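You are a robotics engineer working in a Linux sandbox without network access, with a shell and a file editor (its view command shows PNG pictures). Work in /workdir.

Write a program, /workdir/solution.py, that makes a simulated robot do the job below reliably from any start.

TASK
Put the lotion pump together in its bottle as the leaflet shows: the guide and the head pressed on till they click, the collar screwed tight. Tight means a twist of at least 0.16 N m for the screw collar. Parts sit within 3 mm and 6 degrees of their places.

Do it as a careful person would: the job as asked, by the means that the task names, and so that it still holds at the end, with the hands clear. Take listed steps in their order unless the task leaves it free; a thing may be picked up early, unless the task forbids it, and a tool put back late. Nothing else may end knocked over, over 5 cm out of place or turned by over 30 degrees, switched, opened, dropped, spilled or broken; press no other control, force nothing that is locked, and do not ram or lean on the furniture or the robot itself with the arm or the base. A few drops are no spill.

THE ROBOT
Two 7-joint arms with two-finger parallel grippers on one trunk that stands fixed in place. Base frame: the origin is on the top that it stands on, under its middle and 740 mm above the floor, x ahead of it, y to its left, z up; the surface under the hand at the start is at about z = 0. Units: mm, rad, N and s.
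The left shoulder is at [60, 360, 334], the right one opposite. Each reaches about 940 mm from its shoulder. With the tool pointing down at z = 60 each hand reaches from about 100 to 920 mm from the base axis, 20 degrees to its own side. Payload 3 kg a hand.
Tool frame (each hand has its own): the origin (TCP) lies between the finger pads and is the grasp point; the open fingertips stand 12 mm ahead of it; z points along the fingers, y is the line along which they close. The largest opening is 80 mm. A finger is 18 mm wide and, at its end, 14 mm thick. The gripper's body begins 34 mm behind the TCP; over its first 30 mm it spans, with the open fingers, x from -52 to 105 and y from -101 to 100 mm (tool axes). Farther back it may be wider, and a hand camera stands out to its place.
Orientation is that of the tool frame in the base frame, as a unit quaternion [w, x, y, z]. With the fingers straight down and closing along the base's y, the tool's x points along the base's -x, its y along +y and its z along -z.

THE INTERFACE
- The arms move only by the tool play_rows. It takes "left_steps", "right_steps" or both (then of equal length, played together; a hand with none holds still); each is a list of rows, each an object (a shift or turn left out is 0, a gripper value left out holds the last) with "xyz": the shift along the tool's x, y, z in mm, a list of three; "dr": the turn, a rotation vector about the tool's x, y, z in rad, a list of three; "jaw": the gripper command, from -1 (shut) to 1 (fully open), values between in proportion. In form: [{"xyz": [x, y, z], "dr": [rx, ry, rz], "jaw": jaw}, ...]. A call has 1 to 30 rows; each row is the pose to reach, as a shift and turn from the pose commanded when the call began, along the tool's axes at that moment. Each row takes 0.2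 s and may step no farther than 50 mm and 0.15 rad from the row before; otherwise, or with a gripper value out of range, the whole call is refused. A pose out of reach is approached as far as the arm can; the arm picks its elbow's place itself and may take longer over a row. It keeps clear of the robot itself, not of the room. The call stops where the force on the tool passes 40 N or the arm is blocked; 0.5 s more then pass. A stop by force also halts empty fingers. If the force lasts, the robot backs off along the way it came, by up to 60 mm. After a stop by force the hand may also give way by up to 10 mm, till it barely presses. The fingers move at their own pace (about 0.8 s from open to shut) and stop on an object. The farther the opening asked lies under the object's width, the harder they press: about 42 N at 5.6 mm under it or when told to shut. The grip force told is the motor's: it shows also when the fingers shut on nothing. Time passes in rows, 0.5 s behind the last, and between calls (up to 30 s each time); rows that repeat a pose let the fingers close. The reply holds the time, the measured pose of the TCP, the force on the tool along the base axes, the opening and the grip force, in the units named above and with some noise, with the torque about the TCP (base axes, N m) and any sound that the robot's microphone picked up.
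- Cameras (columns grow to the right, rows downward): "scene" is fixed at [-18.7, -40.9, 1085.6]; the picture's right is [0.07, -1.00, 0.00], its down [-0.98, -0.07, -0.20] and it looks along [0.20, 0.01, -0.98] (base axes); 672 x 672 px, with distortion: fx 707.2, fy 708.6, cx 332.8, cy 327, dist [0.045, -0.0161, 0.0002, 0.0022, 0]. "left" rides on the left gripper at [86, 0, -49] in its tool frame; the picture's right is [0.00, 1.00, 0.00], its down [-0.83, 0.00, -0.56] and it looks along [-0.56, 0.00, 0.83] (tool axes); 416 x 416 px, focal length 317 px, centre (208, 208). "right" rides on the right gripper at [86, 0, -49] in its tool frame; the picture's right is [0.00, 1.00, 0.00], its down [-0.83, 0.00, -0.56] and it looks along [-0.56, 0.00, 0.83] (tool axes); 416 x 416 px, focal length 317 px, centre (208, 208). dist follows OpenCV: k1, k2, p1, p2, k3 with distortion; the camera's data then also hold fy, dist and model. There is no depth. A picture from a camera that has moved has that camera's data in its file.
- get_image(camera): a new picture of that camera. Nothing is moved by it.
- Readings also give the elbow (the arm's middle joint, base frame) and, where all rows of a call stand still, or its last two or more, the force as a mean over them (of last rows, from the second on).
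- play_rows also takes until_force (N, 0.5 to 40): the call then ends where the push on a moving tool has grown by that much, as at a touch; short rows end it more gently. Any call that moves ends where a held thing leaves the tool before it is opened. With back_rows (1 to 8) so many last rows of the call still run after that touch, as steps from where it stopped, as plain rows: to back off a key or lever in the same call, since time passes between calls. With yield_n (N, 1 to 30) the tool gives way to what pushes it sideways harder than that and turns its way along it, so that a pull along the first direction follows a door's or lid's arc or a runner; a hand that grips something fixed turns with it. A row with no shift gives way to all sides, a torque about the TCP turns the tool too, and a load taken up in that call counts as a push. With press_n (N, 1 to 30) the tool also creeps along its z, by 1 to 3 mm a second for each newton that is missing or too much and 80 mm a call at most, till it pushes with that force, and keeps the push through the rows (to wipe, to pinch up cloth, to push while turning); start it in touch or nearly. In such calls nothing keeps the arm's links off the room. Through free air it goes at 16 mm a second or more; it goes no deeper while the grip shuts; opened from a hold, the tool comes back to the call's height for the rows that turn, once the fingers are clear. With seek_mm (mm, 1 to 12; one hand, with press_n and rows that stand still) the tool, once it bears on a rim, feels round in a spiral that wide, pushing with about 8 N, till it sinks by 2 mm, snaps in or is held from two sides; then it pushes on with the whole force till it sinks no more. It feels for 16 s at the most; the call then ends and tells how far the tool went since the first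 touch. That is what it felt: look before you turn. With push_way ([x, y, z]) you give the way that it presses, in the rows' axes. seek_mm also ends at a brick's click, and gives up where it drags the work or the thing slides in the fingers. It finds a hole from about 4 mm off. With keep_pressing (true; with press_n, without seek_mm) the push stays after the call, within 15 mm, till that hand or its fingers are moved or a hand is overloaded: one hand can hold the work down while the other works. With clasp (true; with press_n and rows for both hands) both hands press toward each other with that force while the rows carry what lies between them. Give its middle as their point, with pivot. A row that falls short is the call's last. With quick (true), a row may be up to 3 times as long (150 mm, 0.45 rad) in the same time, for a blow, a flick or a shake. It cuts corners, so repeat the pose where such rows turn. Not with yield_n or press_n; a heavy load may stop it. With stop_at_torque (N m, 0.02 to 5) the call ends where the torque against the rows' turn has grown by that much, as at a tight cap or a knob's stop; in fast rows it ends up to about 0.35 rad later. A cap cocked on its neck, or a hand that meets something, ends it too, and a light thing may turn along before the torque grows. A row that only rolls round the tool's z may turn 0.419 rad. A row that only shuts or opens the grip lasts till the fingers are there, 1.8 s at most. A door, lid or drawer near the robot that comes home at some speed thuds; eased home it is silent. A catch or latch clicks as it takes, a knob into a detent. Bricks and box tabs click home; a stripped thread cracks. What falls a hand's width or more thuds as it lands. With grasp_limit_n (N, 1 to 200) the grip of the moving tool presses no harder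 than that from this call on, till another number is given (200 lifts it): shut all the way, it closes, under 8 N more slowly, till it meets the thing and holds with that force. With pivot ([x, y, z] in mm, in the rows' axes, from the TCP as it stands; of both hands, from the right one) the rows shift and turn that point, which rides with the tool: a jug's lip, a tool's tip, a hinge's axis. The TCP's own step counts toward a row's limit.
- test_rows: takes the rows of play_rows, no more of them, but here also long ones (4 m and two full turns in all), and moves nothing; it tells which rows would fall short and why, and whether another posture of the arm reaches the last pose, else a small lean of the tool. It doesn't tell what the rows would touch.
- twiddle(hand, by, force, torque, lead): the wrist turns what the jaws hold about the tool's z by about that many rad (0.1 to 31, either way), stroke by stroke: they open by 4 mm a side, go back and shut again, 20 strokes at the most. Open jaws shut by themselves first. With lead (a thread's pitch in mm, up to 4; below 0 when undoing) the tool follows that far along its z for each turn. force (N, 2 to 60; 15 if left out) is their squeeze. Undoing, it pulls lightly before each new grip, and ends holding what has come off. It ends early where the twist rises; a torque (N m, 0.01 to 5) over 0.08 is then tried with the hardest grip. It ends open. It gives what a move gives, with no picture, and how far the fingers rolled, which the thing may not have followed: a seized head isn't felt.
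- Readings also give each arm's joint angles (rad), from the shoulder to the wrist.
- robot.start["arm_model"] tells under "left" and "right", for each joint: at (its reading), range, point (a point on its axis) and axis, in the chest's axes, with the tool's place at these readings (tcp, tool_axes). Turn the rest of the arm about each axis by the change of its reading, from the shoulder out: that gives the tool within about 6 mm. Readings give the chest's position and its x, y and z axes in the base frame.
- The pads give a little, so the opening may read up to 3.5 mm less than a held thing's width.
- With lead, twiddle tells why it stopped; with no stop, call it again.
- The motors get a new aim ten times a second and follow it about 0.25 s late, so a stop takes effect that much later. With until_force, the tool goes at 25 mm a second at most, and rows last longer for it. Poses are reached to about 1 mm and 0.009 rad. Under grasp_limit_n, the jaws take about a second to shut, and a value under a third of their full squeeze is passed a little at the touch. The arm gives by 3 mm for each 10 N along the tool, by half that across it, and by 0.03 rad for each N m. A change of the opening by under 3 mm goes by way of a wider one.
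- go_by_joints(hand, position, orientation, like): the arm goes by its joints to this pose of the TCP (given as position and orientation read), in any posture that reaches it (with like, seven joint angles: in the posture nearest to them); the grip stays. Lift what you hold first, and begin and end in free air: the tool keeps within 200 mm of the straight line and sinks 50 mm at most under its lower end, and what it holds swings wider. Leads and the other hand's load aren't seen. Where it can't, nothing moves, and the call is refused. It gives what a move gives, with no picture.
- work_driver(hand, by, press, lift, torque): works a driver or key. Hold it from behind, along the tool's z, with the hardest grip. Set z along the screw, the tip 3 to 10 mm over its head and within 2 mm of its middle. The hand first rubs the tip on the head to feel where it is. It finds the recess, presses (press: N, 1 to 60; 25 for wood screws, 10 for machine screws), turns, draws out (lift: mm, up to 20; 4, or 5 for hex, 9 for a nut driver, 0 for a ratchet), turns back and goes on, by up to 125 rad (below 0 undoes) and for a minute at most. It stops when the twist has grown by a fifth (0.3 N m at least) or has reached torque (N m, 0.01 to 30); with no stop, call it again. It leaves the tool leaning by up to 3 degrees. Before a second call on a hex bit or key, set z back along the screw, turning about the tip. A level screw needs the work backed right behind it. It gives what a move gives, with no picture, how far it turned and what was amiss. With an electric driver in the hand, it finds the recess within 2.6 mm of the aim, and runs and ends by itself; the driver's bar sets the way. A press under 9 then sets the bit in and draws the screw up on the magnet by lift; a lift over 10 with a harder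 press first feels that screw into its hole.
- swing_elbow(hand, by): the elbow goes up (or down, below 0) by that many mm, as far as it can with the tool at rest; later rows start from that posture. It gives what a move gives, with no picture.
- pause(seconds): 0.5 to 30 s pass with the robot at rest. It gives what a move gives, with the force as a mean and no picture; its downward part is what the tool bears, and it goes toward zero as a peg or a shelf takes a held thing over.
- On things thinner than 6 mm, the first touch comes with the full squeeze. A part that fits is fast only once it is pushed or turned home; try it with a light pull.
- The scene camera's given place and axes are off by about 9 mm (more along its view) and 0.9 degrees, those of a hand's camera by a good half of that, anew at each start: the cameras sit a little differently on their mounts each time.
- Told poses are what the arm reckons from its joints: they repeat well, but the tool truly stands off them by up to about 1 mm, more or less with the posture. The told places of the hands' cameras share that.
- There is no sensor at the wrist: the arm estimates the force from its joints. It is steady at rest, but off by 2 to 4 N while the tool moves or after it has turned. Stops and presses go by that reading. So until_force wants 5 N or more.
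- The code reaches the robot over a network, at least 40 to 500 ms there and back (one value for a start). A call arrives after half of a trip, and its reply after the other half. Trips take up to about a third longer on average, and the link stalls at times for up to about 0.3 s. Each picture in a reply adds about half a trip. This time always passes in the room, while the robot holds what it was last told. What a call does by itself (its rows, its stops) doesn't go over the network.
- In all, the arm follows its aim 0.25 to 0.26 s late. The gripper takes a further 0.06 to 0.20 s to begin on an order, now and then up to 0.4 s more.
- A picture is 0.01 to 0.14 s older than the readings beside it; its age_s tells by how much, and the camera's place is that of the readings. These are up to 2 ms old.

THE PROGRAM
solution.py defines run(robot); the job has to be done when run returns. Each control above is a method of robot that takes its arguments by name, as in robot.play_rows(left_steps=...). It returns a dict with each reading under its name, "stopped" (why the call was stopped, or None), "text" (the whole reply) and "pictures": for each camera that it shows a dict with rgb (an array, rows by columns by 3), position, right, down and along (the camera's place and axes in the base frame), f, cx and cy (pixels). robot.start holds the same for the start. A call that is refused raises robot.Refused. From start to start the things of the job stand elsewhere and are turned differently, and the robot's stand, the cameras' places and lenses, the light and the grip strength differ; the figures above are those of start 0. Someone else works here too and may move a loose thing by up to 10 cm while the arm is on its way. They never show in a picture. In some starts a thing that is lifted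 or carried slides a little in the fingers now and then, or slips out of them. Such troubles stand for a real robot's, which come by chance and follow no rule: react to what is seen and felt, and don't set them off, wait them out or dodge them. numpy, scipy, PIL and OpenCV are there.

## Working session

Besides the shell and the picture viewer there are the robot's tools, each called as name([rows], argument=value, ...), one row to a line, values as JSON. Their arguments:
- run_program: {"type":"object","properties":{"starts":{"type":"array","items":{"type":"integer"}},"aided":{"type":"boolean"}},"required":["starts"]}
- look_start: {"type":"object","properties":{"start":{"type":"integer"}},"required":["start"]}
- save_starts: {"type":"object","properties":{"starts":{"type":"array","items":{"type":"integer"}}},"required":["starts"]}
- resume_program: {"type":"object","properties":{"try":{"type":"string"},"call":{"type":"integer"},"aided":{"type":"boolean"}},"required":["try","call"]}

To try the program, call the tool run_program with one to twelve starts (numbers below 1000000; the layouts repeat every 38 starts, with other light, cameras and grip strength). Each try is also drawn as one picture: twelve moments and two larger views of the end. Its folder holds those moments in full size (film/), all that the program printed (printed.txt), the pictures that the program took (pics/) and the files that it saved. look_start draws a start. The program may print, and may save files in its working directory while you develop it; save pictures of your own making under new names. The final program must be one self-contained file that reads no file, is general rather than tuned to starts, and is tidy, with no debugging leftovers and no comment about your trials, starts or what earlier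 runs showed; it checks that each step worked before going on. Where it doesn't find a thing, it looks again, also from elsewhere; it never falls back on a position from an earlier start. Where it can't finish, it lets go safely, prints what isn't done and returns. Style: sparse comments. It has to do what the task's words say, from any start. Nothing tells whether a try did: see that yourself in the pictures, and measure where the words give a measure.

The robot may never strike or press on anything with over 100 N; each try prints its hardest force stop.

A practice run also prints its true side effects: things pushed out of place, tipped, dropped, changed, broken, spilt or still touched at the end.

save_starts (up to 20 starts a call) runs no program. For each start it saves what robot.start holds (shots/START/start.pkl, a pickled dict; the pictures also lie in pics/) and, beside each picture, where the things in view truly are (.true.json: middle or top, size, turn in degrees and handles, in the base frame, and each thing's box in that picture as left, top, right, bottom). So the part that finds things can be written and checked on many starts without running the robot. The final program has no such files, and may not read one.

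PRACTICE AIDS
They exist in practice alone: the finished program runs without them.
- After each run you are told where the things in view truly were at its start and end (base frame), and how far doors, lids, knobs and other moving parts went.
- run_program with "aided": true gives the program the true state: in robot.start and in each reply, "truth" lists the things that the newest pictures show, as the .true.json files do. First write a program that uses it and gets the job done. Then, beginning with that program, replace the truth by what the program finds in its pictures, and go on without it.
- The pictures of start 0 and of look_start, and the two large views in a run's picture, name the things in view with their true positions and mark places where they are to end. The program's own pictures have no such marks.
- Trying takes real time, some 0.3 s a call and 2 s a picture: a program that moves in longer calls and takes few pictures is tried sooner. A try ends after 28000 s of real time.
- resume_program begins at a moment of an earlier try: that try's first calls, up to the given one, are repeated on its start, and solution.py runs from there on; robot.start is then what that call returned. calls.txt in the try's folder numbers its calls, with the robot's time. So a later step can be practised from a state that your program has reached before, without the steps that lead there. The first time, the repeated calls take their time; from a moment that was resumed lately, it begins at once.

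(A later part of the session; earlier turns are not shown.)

```bash
cd /workdir && cat src/90_job.py
```

```text
def screwed(T, angle):
    """The pose T turned clockwise about the vertical through it, following a thread of 4 mm pitch."""
    return pose(about(2, -angle) @ T[:3, :3], T[:3, 3] - 2 * angle / np.pi * EZ)


def bore_signs(view, barrel):
    """How clearly a picture down the barrel shows each part in it; from 1 on there is no doubt.

    The tube is a small bright hole in a dark ring, the ball a wider disc with a blue rim, and the spring covers the ring."""
    logs = np.log(view.rgb + 8.0)
    x, y = grid(*[np.arange(-2.5, 2.6, 0.25)] * 2)
    circles = np.multiply.outer(np.arange(14), about(2, all_round(48)) @ EX)
    pixels = view.pixel(apply(inv(view.T) @ barrel, np.c_[x, y, 0 * x + 20][:, None, None] + circles))
    rings = np.stack([map_coordinates(logs[..., k], [pixels.imag, pixels.real], order=1) for k in range(3)], -1)
    rings = rings[rings[:, :7].std(2).sum((1, 2)).argmin()].mean(1)
    light, blue = rings.mean(1), (rings - rings[-1]) @ [-1, 0, 1]
    return {'tube': (light[1] - light[4]) / 0.8, 'ball': min((light[4] - light[6]) / 0.45, blue[5] / 0.25),
            'spring': (light[9] - light[7] + 2 * blue[4]) / 1.15}


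class Job(Rig):
    def __init__(self, robot):
        super().__init__(robot)
        self.released = self.stuck = self.crossed = False
        self.turned, self.pushed = 0, []
        self.steps = [(f'fitting the {name}', self.fit, name) for name in PARTS]
        self.steps.insert(-1, ('tightening the collar', self.fasten))

    def seat(self, name, height=None):
        """The pose in which a part belongs, or the one with its foot at another height."""
        part = PARTS[name]
        base = PARTS[part.onto].seat if part.onto in PARTS else 0
        return self.scene.where[part.onto] @ shift(z=(height or part.seat) - base)

    def goals(self, name):
        """The poses at which the part is let go, and how far above them it clears the stack."""
        top = max(self.scene.where[part][2, 3] + SHAPES[part].height for part in self.stack)
        goal = self.seat(name, PARTS[name].release)
        return goal @ pose(about(2, all_round(24))), top - goal[2, 3]

    def free_places(self, name):
        middle = self.scene.where['holder'][1, 3]
        x, y = grid(np.arange(220, 561, 20), np.arange(middle - 380, min(middle + 420, 520), 20))
        places = np.c_[x, y, 0 * x]
        solids = self.scene.solids([name]) + POST + ARM_BASES
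        room = np.minimum(distance(solids, places, 70 + SHAPES[name].size), distance(solids, places + 100 * EZ, 200) - 40)
        chosen = []
        for _ in range(3):
            chosen.append(places[np.argmax(room - 0.03 * np.abs(x - 420) - 0.02 * np.abs(y) - 2e-4 * (y - middle) ** 2)])
            room = room - 45 * (norm(places - chosen[-1]) < 150)
        return pose(p=chosen)

    def rest_goals(self, name, R):
        turns = pose(about(2, all_round(12)) @ R, (8 - (SHAPES[name].hull @ R[2]).min()) * EZ)
        return (self.free_places(name)[:, None] @ turns).reshape(-1, 4, 4)

    def pick(self, name, hold):
        arm, shape, T = hold.arm, SHAPES[name], self.scene.where[name]
        self.tried.append(T @ hold.grasp)
        self.take_up(arm)
        arm.grip(hold.width + SPARE)
        self.go(arm, hold.posture)
        views = [self.look(arm)]
        self.confirm(name, views)
        if not arm.can_reach(T @ hold.grasp):
            raise Trouble(f'the arm cannot get at the {name} that way')
        if arm.move(T @ hold.grasp @ shift(*6 * hold.way), until_force=10):
            raise Trouble(f'the hand met something on its way to the {name}')
        views.append(self.look(arm))
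        self.confirm(name, views[1:])
        T = self.scene.where[name] = eased(shape, fitted(shape, T, views, [1, 1, 0, 0, 0, 0]), views, [1, 1, 0.5, 0, 0, 0])
        arm.move(T @ hold.grasp, 4)
        held = squeezed(inv(arm.T) @ T)
        if not -4.5 < arm.grip(0) - hold.width < 3:
            if arm.opening < 4:
                self.scene.barren.append((name, shape.centre(T)))
            arm.grip(max(hold.width, arm.opening) + SPARE)
            raise Trouble(f'the fingers did not close on the {name}')
        arm.part, arm.held, arm.source = name, held, self.scene.where.pop(name)
        self.stuck = False
        arm.lift(hold.lift, 4)
        arm.move(arm.aim @ shift(*40 * hold.way))

    def confirm(self, name, views):
        shape = SHAPES[name]
        self.scene.shade(views, name)
        poses = np.array([fitted(shape, self.scene.where[name], views, [reach, reach, 0, 0, 0, 0]) for reach in (0.8, 5)])
        found, total = match(shape, poses, views, strict=1)
        if found[0] < 0.12 * (total[0] - 60) or found[1] > 1.3 * found[0] + 15 and norm(np.diff(poses[:, :3, 3], axis=0)) > 3:
            del self.scene.where[name]
            raise Trouble(f'the {name} is no longer where it was seen')

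    def hover(self, arm, ends, rise, costs=0):
        """Brings the held part over the handiest of the poses `ends` and tells which that is."""
        paths = raised(ends @ inv(arm.held), rise, rise / 2, 5)
        postures, reaching = arm.plan(paths, self.obstacles(arm), fingers(arm.opening + SPARE), keep=8)
        k = np.argmin(reaching + costs)
        if (reaching + costs)[k] == np.inf:
            raise Trouble(f'the {arm.part} cannot be brought there as it is held')
        self.go(arm, postures[k])
        return k

    def set_down(self, arm, ends):
        """Puts the held part down at one of the poses `ends`, or else back where it was."""
        costs, ends = np.r_[misfit(arm.part, ends, None), 20], np.array([*self.scene.rested(arm.part, ends), arm.source])
        end = ends[self.hover(arm, ends, 45, costs)]
        self.check_hold(arm, [self.look(arm)])
        arm.move(shift(z=14) @ end @ inv(arm.held))
        arm.move(shift(z=-1) @ end @ inv(arm.held), 2, until_force=6)
        self.let_go(arm)

    def let_go(self, arm):
        self.scene.where[arm.part], arm.part = arm.T @ arm.held, None
        arm.grip(arm.opening + SPARE)
        arm.withdraw(self.obstacles(arm), 45)

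    def check_hold(self, arm, views):
        """Measures how the part sits between the fingers, in which it may have slid."""
        shape, views = SHAPES[arm.part], [view.from_hand() for view in views]
        if arm.part == 'ball':
            return
        merit = merit_of(shape, views)
        length, share = grid(np.arange(0, 18, 0.7), np.linspace(0, 1, 7))
        downs = -unit(np.outer(share, arm.T[2, :3]) + np.outer(1 - share, arm.held[:3, :3] @ arm.source[2, :3]))
        slid = pose(p=downs * length[:, None]) @ arm.held
        spread = [2.5, 0.2, 2.5, 0.06, 0.06, 0.08] if shape.period else [2, 0.2, 2, 0.004, 0.06, 0.004]
        swung = climb(merit, slid[::8], inv(arm.held)[:3, 3], spread, 3 * 0.7 ** np.arange(7), 200)[0]
        options = np.array([eased(shape, T, views, [0.4, 0.15, 0.4, 0.004, 0.008, 0.004])
                            for T in (arm.held, slid[merit(slid, 0.5).argmax()], squeezed(swung))])
        arm.held = options[np.argmax((merit(options, 0) - [0, 10, 30]) / [1, 1.15, 1.5])]

    def find_stack(self, views):
        """Follows the holder, with all that is in it, to where the pictures show it; false if they show it gone."""
        where = self.scene.where
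        for view in views:
            view.shade(view.hand + self.scene.solids(self.stack))
        shape = Shape.joined([(SHAPES[name], inv(where['holder']) @ where[name]) for name in self.stack])
        T = fitted(shape, where['holder'], views, [2, 2, 0.3, 0, 0, 0.02])
        found, total = match(shape, T[None], views, strict=1)
        if found[0] > 0.2 * total[0] + 30:
            where.update({name: T @ inv(where['holder']) @ where[name] for name in self.stack})
        return found[0] > 0.2 * total[0] - 25

    def take_aim(self, arm):
        """Measures the held part and its target from two places beside it; false if the target is gone."""
        onto, above = PARTS[arm.part].onto, arm.T
        shape, view = SHAPES[onto], self.look(arm)
        angle, radius = grid(all_round(12), (25, 50))
        steps = pose(p=about(2, angle) @ EX * radius[:, None])
        seen = []
        for step in steps:
            view.shade(view.hand + placed(inv(step), self.scene.solids([onto], above=9.5)))
            seen.append(match(shape, inv(step) @ self.scene.where[onto][None], [view])[1][0])
        seen, views = np.where(arm.can_slide(steps @ above, self.obstacles(arm)), seen, -1), [view]
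        for _ in range(2):
            if seen.max() > 0:
                step = steps[seen.argmax()]
                seen[norm(steps[:, :3, 3] - step[:3, 3]) < 55] /= 10
                arm.move(step @ above)
                views.append(self.look(arm))
        if not self.find_stack(views):
            return False
        self.scene.shade(views, onto)
        self.scene.where[onto] = eased(shape, self.scene.where[onto], views, [0.7, 0.7, 0.4, 0, 0, 0])
        self.check_hold(arm, views)
        return True

    def feed(self, arm, goal, tries):
        """Lowers the held part into place, trying round about wherever it stops on a rim."""
        offset, ledge = ORIGIN, np.inf
        while arm.move(shift(*offset) @ goal, 1.6, until_force=6):
            left = arm.T[2, 3] - goal[2, 3]
            if left < PARTS[arm.part].slack:
                break
            if left < ledge - 3:
                ledge, others = left, [offset + about(2, 2.4 * k) @ EX * 0.65 * k ** 0.5 for k in range(1, tries)]
            if not others:
                return False
            offset = others.pop(0)
            arm.lift(3)
            arm.move(shift(*offset + (left + 4) * EZ) @ goal)
        return True

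    def press(self, arm):
        """Pushes down in small steps until the part has snapped on and bears, then eases off."""
        free = arm.read('ft_force')[2]
        for _ in range(14):
            if arm.read('ft_force')[2] - free > (9 if 'snap' in self.heard else 22):
                break
            arm.lift(-1.3)
        arm.lift(arm.T[2, 3] - arm.aim[2, 3] - 0.7)

    def insert(self, arm):
        name = arm.part
        for tries in (5, 9, 13):
            goals, rise = self.goals(name)
            k = self.hover(arm, goals, rise + 18, misfit(name, goals, self.seat(name)))
            if not self.take_aim(arm):
                self.survey()
                continue
            goal = self.goals(name)[0][k] @ inv(arm.held)
            arm.haven = shift(z=rise + 18) @ goal
            arm.move(arm.haven)
            arm.move(shift(z=min(rise + 5, 48)) @ goal, 2.5, until_force=6)
            self.heard.clear()
            if self.feed(arm, goal, tries):
                if name in ('guide', 'head'):
                    self.press(arm)
                self.released = True
                return self.let_go(arm)
            arm.move(arm.haven, 8)
        raise Trouble(f'the {name} would not go in')

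    def face_collar(self):
        """Brings a hand to the collar, slanted past the stem; gives the arm, its gripping pose and its stroke."""
        yaw, lean, sweep = grid(all_round(24), (0.85, 1, 1.15, -1.05), (1.8, 1.3, 0.8))
        turns = yaw[:, None] - sweep[:, None] * np.r_[0, np.linspace(0, 1, 7)]
        paths = pose(pointing(turns, lean[:, None]), self.seat('collar', 150)[:3, 3] + np.outer([65] + 7 * [0], EZ))
        plans = [arm.plan(paths, self.obstacles(arm, ['collar']), fingers(60), margin=3) for arm in self.arms]
        costs = np.array([cost for _, cost in plans]) + 1.5 / sweep + np.abs(lean - 0.85)
        side, k = np.unravel_index(costs.argmin(), costs.shape)
        if costs[side, k] == np.inf:
            raise Trouble('neither hand can turn the collar')
        arm = self.arms[side]
        self.take_up(arm)
        arm.grip(60)
        self.go(arm, plans[side][0][k])
        if not self.find_stack([self.look(arm)]):
            self.survey()
            raise Trouble('the bottle is no longer where it was seen')
        return arm, pose(paths[k, 1, :3, :3], self.seat('collar', 150)[:3, 3]), sweep[k]

    def stroke(self, arm, start, angle):
        """Grips the collar, turns it and lets go; gives the twist that it bore if it resisted."""
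        arm.move(start, pace=0.145)
        if abs(arm.grip(0) - 42) > 4:
            arm.grip(60)
            raise Trouble('the fingers did not close on the collar')
        stopped = arm.move(screwed(start, angle), pace=0.14 if self.turned + angle < 11.5 else 0.06,
                           stop_at_torque=0.4 if angle > 0 else 1.2)
        self.turned -= turn_of(arm.T[:3, :3] @ start[:3, :3].T)[2]
        first = last = arm.twist
        for _ in range(6 * stopped * (angle > 0)):
            if last < first + 0.55:
                arm.move(screwed(arm.aim, 0.02))
                last = arm.twist
        arm.grip(60)
        return (last - arm.twist) * stopped

    def screw(self):
        """Turns the collar until it has borne a firm twist twice, after undoing it if it had jammed on the way."""
        arm, start, sweep = self.face_collar()
        for _ in range(int(self.turned / sweep + 2) * self.crossed):
            self.stroke(arm, screwed(start, sweep), -sweep)
        self.crossed, borne = False, 0
        for _ in range(int(27 / sweep)):
            borne = borne + 1 if self.stroke(arm, start, sweep) > 0.25 else 0
            if borne == 2:
                return arm.withdraw(self.obstacles(arm), 45)
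        raise Trouble('the collar did not come tight')

    def fasten(self):
        self.screw()
        seat = self.seat('collar')
        if self.turned < 10 and self.gauge('collar', self.look_at('collar', seat, top=True), seat)[1][2, 3] > seat[2, 3] + 2:
            self.crossed = True
            raise Trouble('the collar jammed before it was down')
        self.scene.where['collar'] = seat

    def gauge(self, name, views, T):
        """The likeness and pose of a part that is thought to stand on the stack, turned like T."""
        shape = SHAPES[name]
        self.scene.shade(views, name)
        merit, options = merit_of(shape, views, strict=1), []
        for rises in ([0], np.arange(3, 70)):
            rise, yaw = grid(rises, all_round(72) if name == 'head' else 0)
            poses = pose(about(2, yaw) @ T[:3, :3], T[:3, 3] + np.outer(rise, EZ))
            options.append(fitted(shape, poses[merit(poses, 0.8).argmax()], views, [0.7, 0.7, 0.4, 0.012, 0.012, 0.03]))
        found, total = match(shape, np.array(options), views, strict=1)
        likeness = found / (total + 60)
        k = np.argmax(likeness / [1, 1.4])
        return likeness[k], options[k]

    def verify(self, name):
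        """Adds the part to the stack if it is seen to sit in its place."""
        doubt, self.stuck = 1 if self.released else 0.7, False
        self.scene.where[name] = self.seat(name, 137 if name == 'collar' else None)
        if name in ('tube', 'ball', 'spring'):
            yaw, lean, height = grid(all_round(20), (0.3, 0.6, 0.9), (130, 170))
            views = self.look_from(pointing(yaw, lean), self.seat(name, 160)[:3, 3] + np.outer(height, EZ), height / 100, 1)
            sign, off = bore_signs(views[0], self.scene.where['barrel'])[name], 0
        else:
            views = self.look_at(name, self.scene.where[name], top=True)
            likeness, T = self.gauge(name, views, self.scene.where[name])
            sign, off = likeness / 0.3, T[2, 3] - self.scene.where[name][2, 3]
        self.note = sign, off
        if sign < doubt and not self.find_stack(views):
            self.survey()
            raise Trouble('the holder is no longer where it was seen')
        self.released = False
        if sign < doubt:
            del self.scene.where[name]
            raise Trouble(f'the {name} is not in its place')
        if off > (3.5 if name not in ('guide', 'head') or self.heard[-1:] == ['snap'] else 2):
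            self.scene.where[name], self.stuck = T, True
            raise Trouble(f'the {name} sits too high')
        self.stack.append(name)
        self.find_stack(views)

    def fetch(self, name):
        """Gets the part into a hand that can put it in, by way of the table where needed; None if it is not found."""
        for _ in range(5):
            if not (self.stuck and name in self.scene.where or self.locate(name)):
                return None
            T = self.scene.where[name]
            if name == 'spring' and T[2, 2] < -0.5:
                T = T @ pose(about(0, np.pi), SHAPES[name].height * EZ)
            if not SHAPES[name].period:
                T = T @ pose(about(2, -np.arctan2(T[2, 0], T[2, 1] + 1e-3)))
            self.scene.where[name] = T
            goals, rise = self.goals(name)
            blinding = name == 'bottle' and T[2, 2] < 0.7
            if not blinding and (hold := choose_hold(self, name, goals, rise + 18, self.seat(name))):
                self.pick(name, hold)
                return hold.arm
            holds = (choose_hold(self, name, self.rest_goals(name, about(1, tilt)), 45) for tilt in (0, -np.pi / 2, np.pi / 2))
            if hold := next(filter(None, holds), None):
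                self.pick(name, hold)
                self.set_down(hold.arm, hold.ends)
            else:
                self.make_room(name)
        raise Trouble(f'no hold on the {name} lets it be put in')

    def make_room(self, name):
        """Pushes the part, or a loose thing beside it, a little way along the table."""
        push = choose_push(self, name)
        if not push:
            raise Trouble(f'there is no way to take the {name}')
        arm, thing = push.arm, push.thing
        self.take_up(arm)
        arm.grip(0)
        self.go(arm, push.posture)
        if arm.move(push.start, until_force=8):
            raise Trouble(f'the hand met something on its way to the {thing}')
        self.pushed.append(thing)
        arm.move(shift(*push.step) @ push.start, 3, until_force=18)
        self.scene.where[thing] = push.end
        arm.move(shift(*-8 * unit(push.step)) @ arm.aim)
        arm.withdraw(self.obstacles(arm), 45)
        if thing != name:
            self.survey()

    def recover(self):
        """Gets the hands clear and empty after a step has failed."""
        if arm := self.busy:
            with suppress(Trouble):
                if arm.clearance(arm.q, self.obstacles(arm), arm.tip) < 15:
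                    arm.move(arm.haven, 10)
            with suppress(Trouble):
                arm.withdraw(self.obstacles(arm))
        for arm in self.arms:
            if arm.part:
                self.set_down(arm, self.rest_goals(arm.part, np.eye(3)))

    def persist(self, step, *arguments):
        """Tries a step several times and tells whether it worked."""
        for attempt in range(8):
            try:
                if attempt:
                    self.recover()
                step(*arguments)
                return True
            except Trouble as trouble:
                print(f'Setback: {trouble}.')
        return False

    def fit(self, name):
        if not self.released and (arm := self.fetch(name)):
            self.insert(arm)
        self.verify(name)
        self.tried.clear()

    def leave(self):
        """Empties the hands, by lowering a part where it is if need be, and takes them clear."""
        with suppress(Trouble):
            self.recover()
        for arm in self.arms:
            if arm.part:
                arm.move(shift(z=-arm.T[2, 3]) @ arm.aim, until_force=6)
                self.let_go(arm)
        self.park()

    def work(self):
        if self.persist(self.wake) and self.persist(self.survey):
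            while self.steps and self.persist(*self.steps[0][1:]):
                self.steps.pop(0)
        self.persist(self.leave)


def run(robot):
    job = Job(robot)
    job.work()
    print(f'Not done: {", ".join(step[0] for step in job.steps)}.' if job.steps else 'The pump is assembled.')
```

```bash
cd /workdir && cat src/00_math.py src/10_kin.py src/20_solids.py src/30_shapes.py
```

```text
"""Assembles the lotion pump in its bottle. Lengths in mm, angles in rad, base frame."""
import copy
import itertools
from collections import namedtuple
from contextlib import suppress

import cv2
import numpy as np
from scipy.ndimage import map_coordinates, maximum_filter
from scipy.spatial.transform import Rotation
from scipy.special import softmax

EX, EY, EZ = np.eye(3)
ORIGIN = np.zeros(3)
DOWN = np.diag([-1.0, 1.0, -1.0])


class Trouble(Exception):
    """A step did not work."""


class Refusal(Trouble):
    """The robot did not take an order."""


def norm(v):
    return np.linalg.norm(v, axis=-1)


def unit(v):
    return v / np.maximum(norm(v), 1e-9)[..., None]


def turn(vector):
    return Rotation.from_rotvec(vector).as_matrix()


def turn_of(R):
    return Rotation.from_matrix(R).as_rotvec()


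def turn_onto(a, b):
    return turn(unit(np.cross(a, b)) * np.arctan2(norm(np.cross(a, b)), a @ b))


def about(axis, angle):
    angle = np.asarray(angle, float)
    i, j = (axis + 1) % 3, (axis + 2) % 3
    R = np.zeros(angle.shape + (3, 3))
    R[..., axis, axis] = 1
    R[..., i, i] = R[..., j, j] = np.cos(angle)
    R[..., j, i] = np.sin(angle)
    R[..., i, j] = -R[..., j, i]
    return R


def pose(R=np.eye(3), p=(0, 0, 0)):
    R, p = np.asarray(R, float), np.asarray(p, float)
    T = np.zeros(np.broadcast_shapes(R.shape[:-2], p.shape[:-1]) + (4, 4))
    T[..., :3, :3], T[..., :3, 3], T[..., 3, 3] = R, p, 1
    return T


def shift(x=0, y=0, z=0):
    return pose(p=(x, y, z))


def raised(T, *heights):
    return np.stack([shift(z=height) @ T for height in heights], -3)


def inv(T):
    return np.linalg.inv(T)


def apply(T, points):
    return np.asarray(points, float) @ T[:3, :3].T + T[:3, 3]


def wrap(angle):
    return (angle + np.pi) % (2 * np.pi) - np.pi


def grid(*ranges):
    return [values.ravel() for values in np.meshgrid(*ranges, indexing='ij')]


def all_round(count):
    return np.arange(count) * 2 * np.pi / count


def pointing(yaw, lean):
    """The tool's axes when it points down, leaning so that its camera rises."""
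    return about(2, yaw) @ about(1, lean) @ DOWN


# Arm kinematics

UPPER_ARM = np.array([82.5, 0, 316])
FOREARM = np.array([-82.5, 0, 384])
WRIST_TO_TCP = np.array([-88.0, 0, 207])


class Chain:
    def __init__(self, model, chest):
        self.shoulder = np.add(model['point'][0], chest)
        self.low, self.high = np.array(model['range']).T
        self.signs = np.ones(7)
        self.signs[::2] = np.sign(model['axis'][0][2])

    def frames(self, q):
        """Poses of the upper arm, forearm, wrist and tool."""
        q = np.moveaxis(q * self.signs, -1, 0)
        upper = about(2, q[0]) @ about(1, q[1]) @ about(2, q[2])
        fore = upper @ about(1, q[3])
        rolled = fore @ about(2, q[4])
        bent = rolled @ about(1, q[5])
        elbow = self.shoulder + upper @ UPPER_ARM
        wrist = elbow + fore @ FOREARM
        return (pose(upper, elbow), pose(rolled, wrist), pose(bent, wrist),
                pose(bent @ about(2, q[6]), wrist + bent @ WRIST_TO_TCP))

    def tool(self, q):
        return self.frames(q)[3]

    def slack(self, q):
        return np.minimum(q - self.low, self.high - q).min(-1)

    def postures(self, T, step=0.06):
        """Joint angles that reach the poses T, and the index of the pose that each reaches."""
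        T = np.reshape(T, (-1, 1, 4, 4))
        q7 = np.arange(self.low[6], self.high[6], step) * self.signs[6]
        bent = T[..., :3, :3] @ about(2, -q7)
        back = np.einsum('...ji,...j', bent, self.shoulder - T[..., :3, 3]) + WRIST_TO_TCP
        a, b = norm(UPPER_ARM), norm(FOREARM)
        with np.errstate(invalid='ignore'):
            q4 = np.arccos((norm(back) ** 2 - a * a - b * b) / (2 * a * b)) + np.arccos(UPPER_ARM @ FOREARM / (a * b))
            seen = -(about(1, -q4) @ UPPER_ARM + FOREARM)
            spread = np.arccos(seen[..., 2] / np.hypot(back[..., 0], back[..., 2]))
        index, column = np.nonzero(np.isfinite(spread))
        bent, back, q4, seen, spread = (v[index, column] for v in (bent, back, q4, seen, spread))
        found = []
        for wrist_side in (1, -1):
            q6 = wrist_side * spread - np.arctan2(back[:, 0], back[:, 2])
            w = np.einsum('nij,nj->ni', about(1, q6), back)
            q5 = np.arctan2(0, seen[:, 0]) - np.arctan2(w[:, 1], w[:, 0])
            U = bent @ about(1, -q6) @ about(2, -q5) @ about(1, -q4)
            for s in (1, -1):
                q = wrap(np.stack([np.arctan2(s * U[:, 1, 2], s * U[:, 0, 2]), s * np.arccos(U[:, 2, 2].clip(-1, 1)),
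                                   np.arctan2(s * U[:, 2, 1], -s * U[:, 2, 0]), q4, q5, q6], 1))
                found.append(np.c_[q, q7[column]] * self.signs)
        q, index = np.concatenate(found), np.tile(index, 4)
        within = self.slack(q) > 0
        return q[within], index[within]

    def jacobian(self, q):
        T = self.tool(q[..., None, :] + np.vstack([np.zeros(7), 1e-5 * np.eye(7)]))
        return T[..., 0, :, :], np.swapaxes(pose_gap(T[..., :1, :, :], T[..., 1:, :, :]), -1, -2) / 1e-5

    def follow(self, q, T, rounds=3):
        """The postures next to q that reach the nearby poses T; NaN where there is none."""
        for _ in range(rounds):
            here, J = self.jacobian(q)
            Jt = np.swapaxes(J, -1, -2)
            step = (Jt @ np.linalg.solve(J @ Jt + 25 * np.eye(6), pose_gap(here, T)[..., None]))[..., 0]
            q = q + step.clip(-0.3, 0.3)
        return np.where((norm(pose_gap(self.tool(q), T)) < 1)[..., None], q, np.nan)


def pose_gap(A, B):
    """Shift and small turn from A to B, the turn weighted as at a 300 mm lever."""
    twist = np.cross(A[..., :3, :3], B[..., :3, :3], axis=-2).sum(-1) / 2
    return np.concatenate([B[..., :3, 3] - A[..., :3, 3], 300 * twist], -1)


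# Obstacles are prisms (pose, half sizes, corner radius); the arm is a set of spheres (x, y, z, radius).

def box(x0, x1, y0, y1, z0, z1):
    return shift((x0 + x1) / 2, (y0 + y1) / 2, (z0 + z1) / 2), np.array([x1 - x0, y1 - y0, z1 - z0]) / 2, 0


def cylinder(radius, z0, z1, x=0, y=0):
    return shift(x, y, (z0 + z1) / 2), np.array([0, 0, z1 - z0]) / 2, radius


def placed(T, solids):
    return [(T @ S, half, radius) for S, half, radius in solids]


def distance(solids, points, horizon=130):
    """Distance from each point to the nearest solid, capped at the horizon."""
    flat = np.reshape(points, (-1, 3)).T.astype(np.float32, order='C')
    nearest = np.full(flat.shape[1], horizon, np.float32)
    if not flat.size:
        return nearest.reshape(np.shape(points)[:-1])
    low, high = flat.min(1), flat.max(1)
    for T, half, radius in solids:
        if norm(T[:3, 3] - T[:3, 3].clip(low, high)) > norm(half) + radius + horizon:
            continue
        T = T.astype(np.float32)
        x, y, z = np.abs(T[:3, :3].T @ (flat - T[:3, 3:])) - half[:, None].astype(np.float32)
        side = np.sqrt(np.maximum(x, 0) ** 2 + np.maximum(y, 0) ** 2) + np.minimum(np.maximum(x, y), 0) - radius
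        d = np.sqrt(np.maximum(side, 0) ** 2 + np.maximum(z, 0) ** 2) + np.minimum(np.maximum(side, z), 0)
        np.minimum(nearest, d, out=nearest)
    return nearest.reshape(np.shape(points)[:-1])


def carried(T, spheres):
    return spheres[:, :3] @ np.swapaxes(T[..., :3, :3], -1, -2) + T[..., None, :3, 3]


def gap(solids, T, spheres):
    return (distance(solids, carried(T, spheres)) - spheres[:, 3]).min(-1)


TABLE = [box(-150, 800, -850, 850, -200, 0)]
WALLS = [box(725, 1200, -1000, 1000, 0, 1500), box(-600, 800, 880, 1200, 0, 1500), box(-600, 800, -1200, -880, 0, 1500),
         box(-600, 800, -1000, 1000, 900, 1500)]
POST = [cylinder(48, 0, 62), cylinder(30, 0, 90), box(-105, 70, -26, 26, 82, 106), cylinder(24, 0, 1200, -10),
        box(-200, 60, -110, 110, 780, 1200)]
ARM_BASES = [solid for y in (360, -360) for solid in (
    cylinder(70, 0, 390, 60, y), cylinder(88, 0, 150, 56, y), box(-110, 85, y - 108, y + 108, 0, 110))]
KEEP_OFF = [cylinder(55, 0, 66), box(-600, -20, -24, 24, 0, 1200), cylinder(105, 0, 160, 59, 356), cylinder(105, 0, 160, 59, -356),
            cylinder(86, 0, 390, 60, 360), cylinder(86, 0, 390, 60, -360)]
LAMP = [box(-80, 90, -1050, -555, 0, 460)]
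ROOM = TABLE + WALLS + LAMP + POST + ARM_BASES + KEEP_OFF

PALM = np.array([(0, y, -55, 21) for y in range(-84, 85, 21)] + [(0, y, -90, 23) for y in range(-80, 81, 40)]
                + [(x, y, -39, 5) for x in (-14, 14) for y in range(-96, 97, 16)]
                + [(-48, y, z, 6) for y in (-12, 12) for z in (-47, -75)] + [(-37, 0, -61, 16), (58, 0, -78, 14)]
                + [(92, -7, -61, 20), (92, 7, -61, 20), (-14, -66, -126, 22), (14, -66, -126, 22), (0, 75, -108, 20)]
                + [(0, 0, z, 48) for z in (-140, -195, -250)], float)
WRIST = np.array([(0, 70, 0, 55), (0, -70, 0, 55), (0, 70, -100, 42), (0, -70, -100, 42), (0, 0, 0, 58),
                  (0, 0, -200, 75), (0, 0, -290, 62)], float)
ELBOW = np.array([(0, 55, 0, 62), (0, -55, 0, 62)], float)
SHOULDER = np.array([(-82.5, 0, -60, 64), (-82.5, 0, -150, 66), (-82.5, 0, -235, 80)], float)


def fingers(opening):
    one = [(x, 1, z, 1) for x in (-8, 0, 8) for z in (11, 3, -5)] + [(x, 13, z, 1) for x in (-8, 8) for z in (11, -5)]
    one += [(-3, 7, 5, 7), (3, 7, 5, 7), (0, 17, -14, 10), (0, 20, -27, 11)]
    return np.array([(x, s * (opening / 2 + y), z, r) for s in (1, -1) for x, y, z, r in one])


def first_hit(solids, origins, rays, swell=0):
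    """For each ray, the multiple of it at which it enters a solid; infinite where it enters none."""
    nearest = np.full(np.broadcast_shapes(np.shape(origins), np.shape(rays))[:-1], np.inf)
    for T, half, radius in solids:
        o = np.moveaxis((origins - T[:3, 3]) @ T[:3, :3], -1, 0)
        d = np.moveaxis(rays @ T[:3, :3], -1, 0) + 1e-9
        spans = [(-o[k] / d[k], (half[k] + swell) / np.abs(d[k])) for k in ((2,) if radius else (0, 1, 2))]
        if radius:
            flat = d[0] ** 2 + d[1] ** 2
            inside = flat * (radius + swell) ** 2 - (o[0] * d[1] - o[1] * d[0]) ** 2
            spans.append((-(o[0] * d[0] + o[1] * d[1]) / flat, np.sign(inside) * np.sqrt(np.abs(inside)) / flat))
        enter = np.maximum.reduce([middle - reach for middle, reach in spans]).clip(0)
        leave = np.minimum.reduce([middle + reach for middle, reach in spans])
        nearest = np.where((enter < leave) & (enter < nearest), enter, nearest)
    return nearest


# An outline is a list of short pieces: centre, direction times length, signed radius, side that it must face.

def ring(radius, height, x=0, y=0, weight=1):
    angle = all_round(int(8 + radius))
    pieces = np.zeros((len(angle), 10))
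    pieces[:, :3] = about(2, angle)[:, :, 0] * radius + [x, y, height]
    pieces[:, 3:6] = about(2, angle)[:, :, 1] * radius * angle[1] * weight
    return pieces


def rod(p, q, radius=0, facing=(0, 0, 0), weight=1, count=0):
    step = np.subtract(q, p)
    count = count or int(1 + 0.9 * norm(step) ** 0.55)
    return np.array([[*(p + step * (k + 0.5) / count), *(step * weight / count), r, *facing]
                     for k in range(count) for r in {radius, -radius}])


def wall(radius, low, high, x=0, y=0, weight=1):
    return rod((x, y, low), (x, y, high), radius, weight=weight)


def loop(corners, weight=1):
    return np.vstack([rod(p, q, weight=weight) for p, q in zip(corners, corners[1:] + corners[:1])])


def frame(x, y, height, weight=1):
    return loop([(-x, -y, height), (x, -y, height), (x, y, height), (-x, y, height)], weight)


def rounded_box(half, height, radius):
    pieces = []
    for a, b, c in ((EX, EY, EZ), (EY, EZ, EX), (EZ, EX, EY)):
        for side in (b + c, b - c, c - b, -b - c):
            ends = [(side + way) * np.subtract(half, radius) + height * EZ for way in (a, -a)]
            pieces.append(rod(*ends, radius, unit(side)))
    return np.vstack(pieces)


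class Shape:
    """A thing's solids, visible outline, coloured spots and resting tilts; its origin is the middle of its foot."""

    def __init__(self, solids, outline, spots, tilts=(0,), period=0, rolls=0, finish='plain'):
        self.solids, self.pieces, self.period, self.finish = solids, np.vstack(outline), period, finish
        self.spots = {tone: np.array(points, float)[:, :3] for tone, points in spots.items()}
        self.rests = about(0, np.radians(tilts)) @ about(2, np.radians(rolls))
        self.hull = np.vstack([apply(T, np.vstack([ring(radius, z)[:, :3] for z in (-half[2], half[2])]) if radius
                                     else half * list(itertools.product((-1, 1), repeat=3))) for T, half, radius in solids])
        self.corners = np.vstack([apply(T, about(2, all_round(6))[:, :, 0] * radius + half * z if radius
                                        else half * list(itertools.product((-1, 1), (-1, 1), [z])))
                                  for T, half, radius in solids for z in ((-1, 0, 1) if half[2] > 15 else (-1, 1))])
        self.height = self.hull[:, 2].max()
        self.middle = self.height / 2 * EZ
        self.size = norm(self.hull - self.middle).max()

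    @staticmethod
    def joined(members):
        solids = [solid for shape, T in members for solid in placed(T, shape.solids)]
        return Shape(solids, [np.c_[apply(T, p[:, :3]), p[:, 3:6] @ T[:3, :3].T, p[:, 6], p[:, 7:] @ T[:3, :3].T]
                              for shape, T in members for p in [shape.pieces]], {})

    def centre(self, poses):
        return poses[..., :3, 3] + poses[..., :3, :3] @ self.middle

    def postures(self):
        """For each resting tilt, poses turned all round with their middle over the origin."""
        for rest in self.rests:
            count = 1 if not self.period and abs(rest[2, 2]) > 0.99 else int(min(14 + self.size / 2, 100))
            R = about(2, all_round(count)) @ rest
            yield pose(R, -R @ self.middle * [1, 1, 0] - (self.hull @ rest[2]).min() * EZ)

    def outline(self, eyes):
        """Points and directions of the outline as seen from each eye; hidden pieces get no length."""
        centre, along, radius, facing = np.split(self.pieces, [3, 6, 7], axis=1)
        across = np.cross(unit(along), eyes[:, None] - centre)
        near = np.minimum(np.abs(radius) / (norm(across)[..., None] + 1e-9), 1)
        out = np.sign(radius) * np.sqrt(1 - near ** 2) * unit(across) + near * np.cross(unit(across), unit(along))
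        points = centre + np.abs(radius) * out
        shown = (near[..., 0] < 1) & ((out * facing).sum(-1) >= 0.7 * norm(facing))
        shown &= np.isinf(first_hit(self.solids, points, eyes[:, None] - points, -0.1)) | (norm(facing) > 0)
        used = shown.any(0)
        return points[:, used], (along * shown[..., None])[:, used]


class MirrorBall(Shape):
    def outline(self, eyes):
        """The ball's rim and the horizon that it reflects."""
        back = unit(eyes - self.middle)[:, None]
        level = unit(self.pieces[:, :3])
        curves = self.middle + self.height / 2 * np.array([unit(np.cross(back, level)), unit(back + level)])
        along = (np.roll(curves, -1, 2) - np.roll(curves, 1, 2)) / 2
        return np.concatenate(curves, 1), np.concatenate(along, 1)


def axis_spots(*heights):
    return np.outer(heights, EZ)


def board(x, y, pegs):
    return Shape([box(-x, x, -y, y, 0, 9)] + [cylinder(r, 9, top, u, v) for u, v, r, _, top in pegs],
                 [frame(x, y, 9), frame(x, y, 0, 0.5)] + [ring(r, top, u, v) for u, v, *radii, top in pegs for r in radii if r],
                 {'wood': [(u * x, v * y, 9) for u in (-0.9, -0.3, 0.3, 0.9) for v in (-0.9, -0.3, 0.3, 0.9)]},
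                 period=2 * np.pi)


SLANT = pose(about(1, -1.08))
SHAPES = {
    'holder': Shape(
        [box(-75, 75, -55, 55, 0, 10), box(-75, -48.5, -55, 55, 0, 38), box(48.5, 75, -55, 55, 0, 38),
         box(-75, 75, -55, -28, 0, 38), box(-75, 75, 28, 55, 0, 38)],
        [frame(75, 55, 38), frame(48.5, 28, 38), frame(75, 55, 10.5), frame(48.5, 28, 10.5)],
        {'green': np.vstack([frame(68, 48, 36)[::3], frame(55, 34, 36)[::3]])}, period=np.pi),
    'large board': board(95, 110, [(-55, -20, 18, 14.2, 39), (10, -20, 8.8, 5, 39)]),
    'small board': board(85, 100, [(-45, 50, 14.3, 10.6, 19.5), (-50, -60, 7, 4, 18.5), (5, -60, 5.6, 0, 22.5)]),
    'leaflet': Shape(
        placed(SLANT, [box(0, 303, -215, 215, -6, 0)]) + [box(8, 195, -215, 215, -5, 5), box(135, 195, -215, 215, 0, 240)],
        [loop([apply(SLANT, (v, u, 0)) for v, u in ((0, -210), (0, 210), (300, 210), (300, -210))])],
        {'edgy': apply(SLANT, [(v, u, 0) for v in (30, 60, 90) for u in range(-190, 191, 38)]),
         'green': apply(SLANT, [(20, u, 0) for u in range(-190, -55, 13)])}, period=2 * np.pi),
    'bottle': Shape(
        [box(-47.5, 47.5, -27, 27, 0, 112), cylinder(17.5, 112, 134)],
        [rounded_box((47.5, 27, 55.8), 55.8, 5.5), ring(17.5, 134), ring(14.3, 134), wall(17.5, 113, 133)]
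        + [loop([(-35.2, y, 76), (35.2, y, 76), (35.2, y, 86), (-35.2, y, 86)]) for y in (-27, 27)],
        {'edgy': np.vstack([ring(15, 130)[::4, :3], [(x, y, 78) for x in (-30, 0, 30) for y in (-27, 27)]]),
         'green': [(x, y, 81) for x in (-25, 0, 25) for y in (-27, 27)]}, (0, 90, 90), np.pi, (0, 0, 90), 'faint'),
    'barrel': Shape(
        [cylinder(9.3, 0, 8), cylinder(13, 8, 86), cylinder(17.5, 70, 73)],
        [ring(9.3, 0, weight=0.5), ring(13, 8, weight=0.5), wall(13, 8, 70), ring(17.5, 70), ring(17.5, 73), wall(13, 73, 86),
         ring(13, 86), ring(11.2, 86)],
        {'edgy': axis_spots(8, 40, 70, 84)}, (0, 86, 180)),
    'tube': Shape(
        [cylinder(4.5, 0, 65), cylinder(10, 65, 76)],
        [ring(4.5, 0), wall(4.5, 0, 64), ring(10, 65), wall(10, 65, 76), ring(10, 76), ring(7.15, 76)],
        {'blue': ring(7, 71)[::4]}, (0, 85, 180)),
    'ball': MirrorBall([cylinder(4.2, 1.9, 10.1), cylinder(0.1, 0, 12)], [ring(8, 0)], {'glinting': axis_spots(7)}, finish='shiny'),
    'spring': Shape(
        [cylinder(9.25, 0, 40)],
        [ring(9.25, 0.5), ring(7.3, 0, weight=0.5), wall(9.25, 0.5, 39.5), ring(9.25, 39.5), ring(7.3, 40, weight=0.5)],
        {'glinting': np.vstack([ring(4, height)[::3] for height in (4, 14, 26, 36)])}, (0, 90), finish='shiny'),
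    'plunger': Shape(
        [cylinder(8, 0, 1.3), cylinder(10, 1.3, 12), cylinder(6, 12, 62)],
        [ring(10, 1.3), wall(10, 1.3, 12), ring(10, 12), ring(6, 12), wall(6, 12, 60), ring(4.9, 62)],
        {'orange': ring(8, 8)[::4]}, (0, 95, 180)),
    'guide': Shape(
        [cylinder(10.2, 0, 8), cylinder(13, 8, 18)],
        [ring(7, 0), ring(10.2, 1, weight=0.5), wall(10.2, 1, 8), ring(13, 8), wall(13, 8, 18), ring(13, 18), ring(6.4, 18)],
        {'edgy': ring(12, 14)[::4]}, (0, 66, 90, 180)),
    'collar': Shape(
        [cylinder(21.4, 0, 21), cylinder(20, 21, 22)],
        [ring(18.5, 0, weight=0.5), ring(21.4, 0), wall(21.4, 0, 21), ring(21.4, 21), ring(13.6, 22)],
        {'dark': ring(16, 12)[::3]}, (0, 90, 180)),
    'head': Shape(
        [cylinder(13, 0, 19), cylinder(16, 19, 22), cylinder(6, 22, 24), box(0, 57, -2.6, 2.6, 16, 21)],
        [ring(6.3, 0), ring(13, 0), wall(13, 0, 10), ring(16, 19), wall(16, 19, 22), ring(16, 22), rod((17, 0, 18.8), (50, 0, 18.4), 3.8)],
        {'dark': [(-8, 0, 14), (0, 8, 14), (0, -8, 14), (25, 0, 18), (38, 0, 18), (50, 0, 17)]},
        (0, 81, -81, 180), 2 * np.pi, (0, -13, 13, 0)),
}
```

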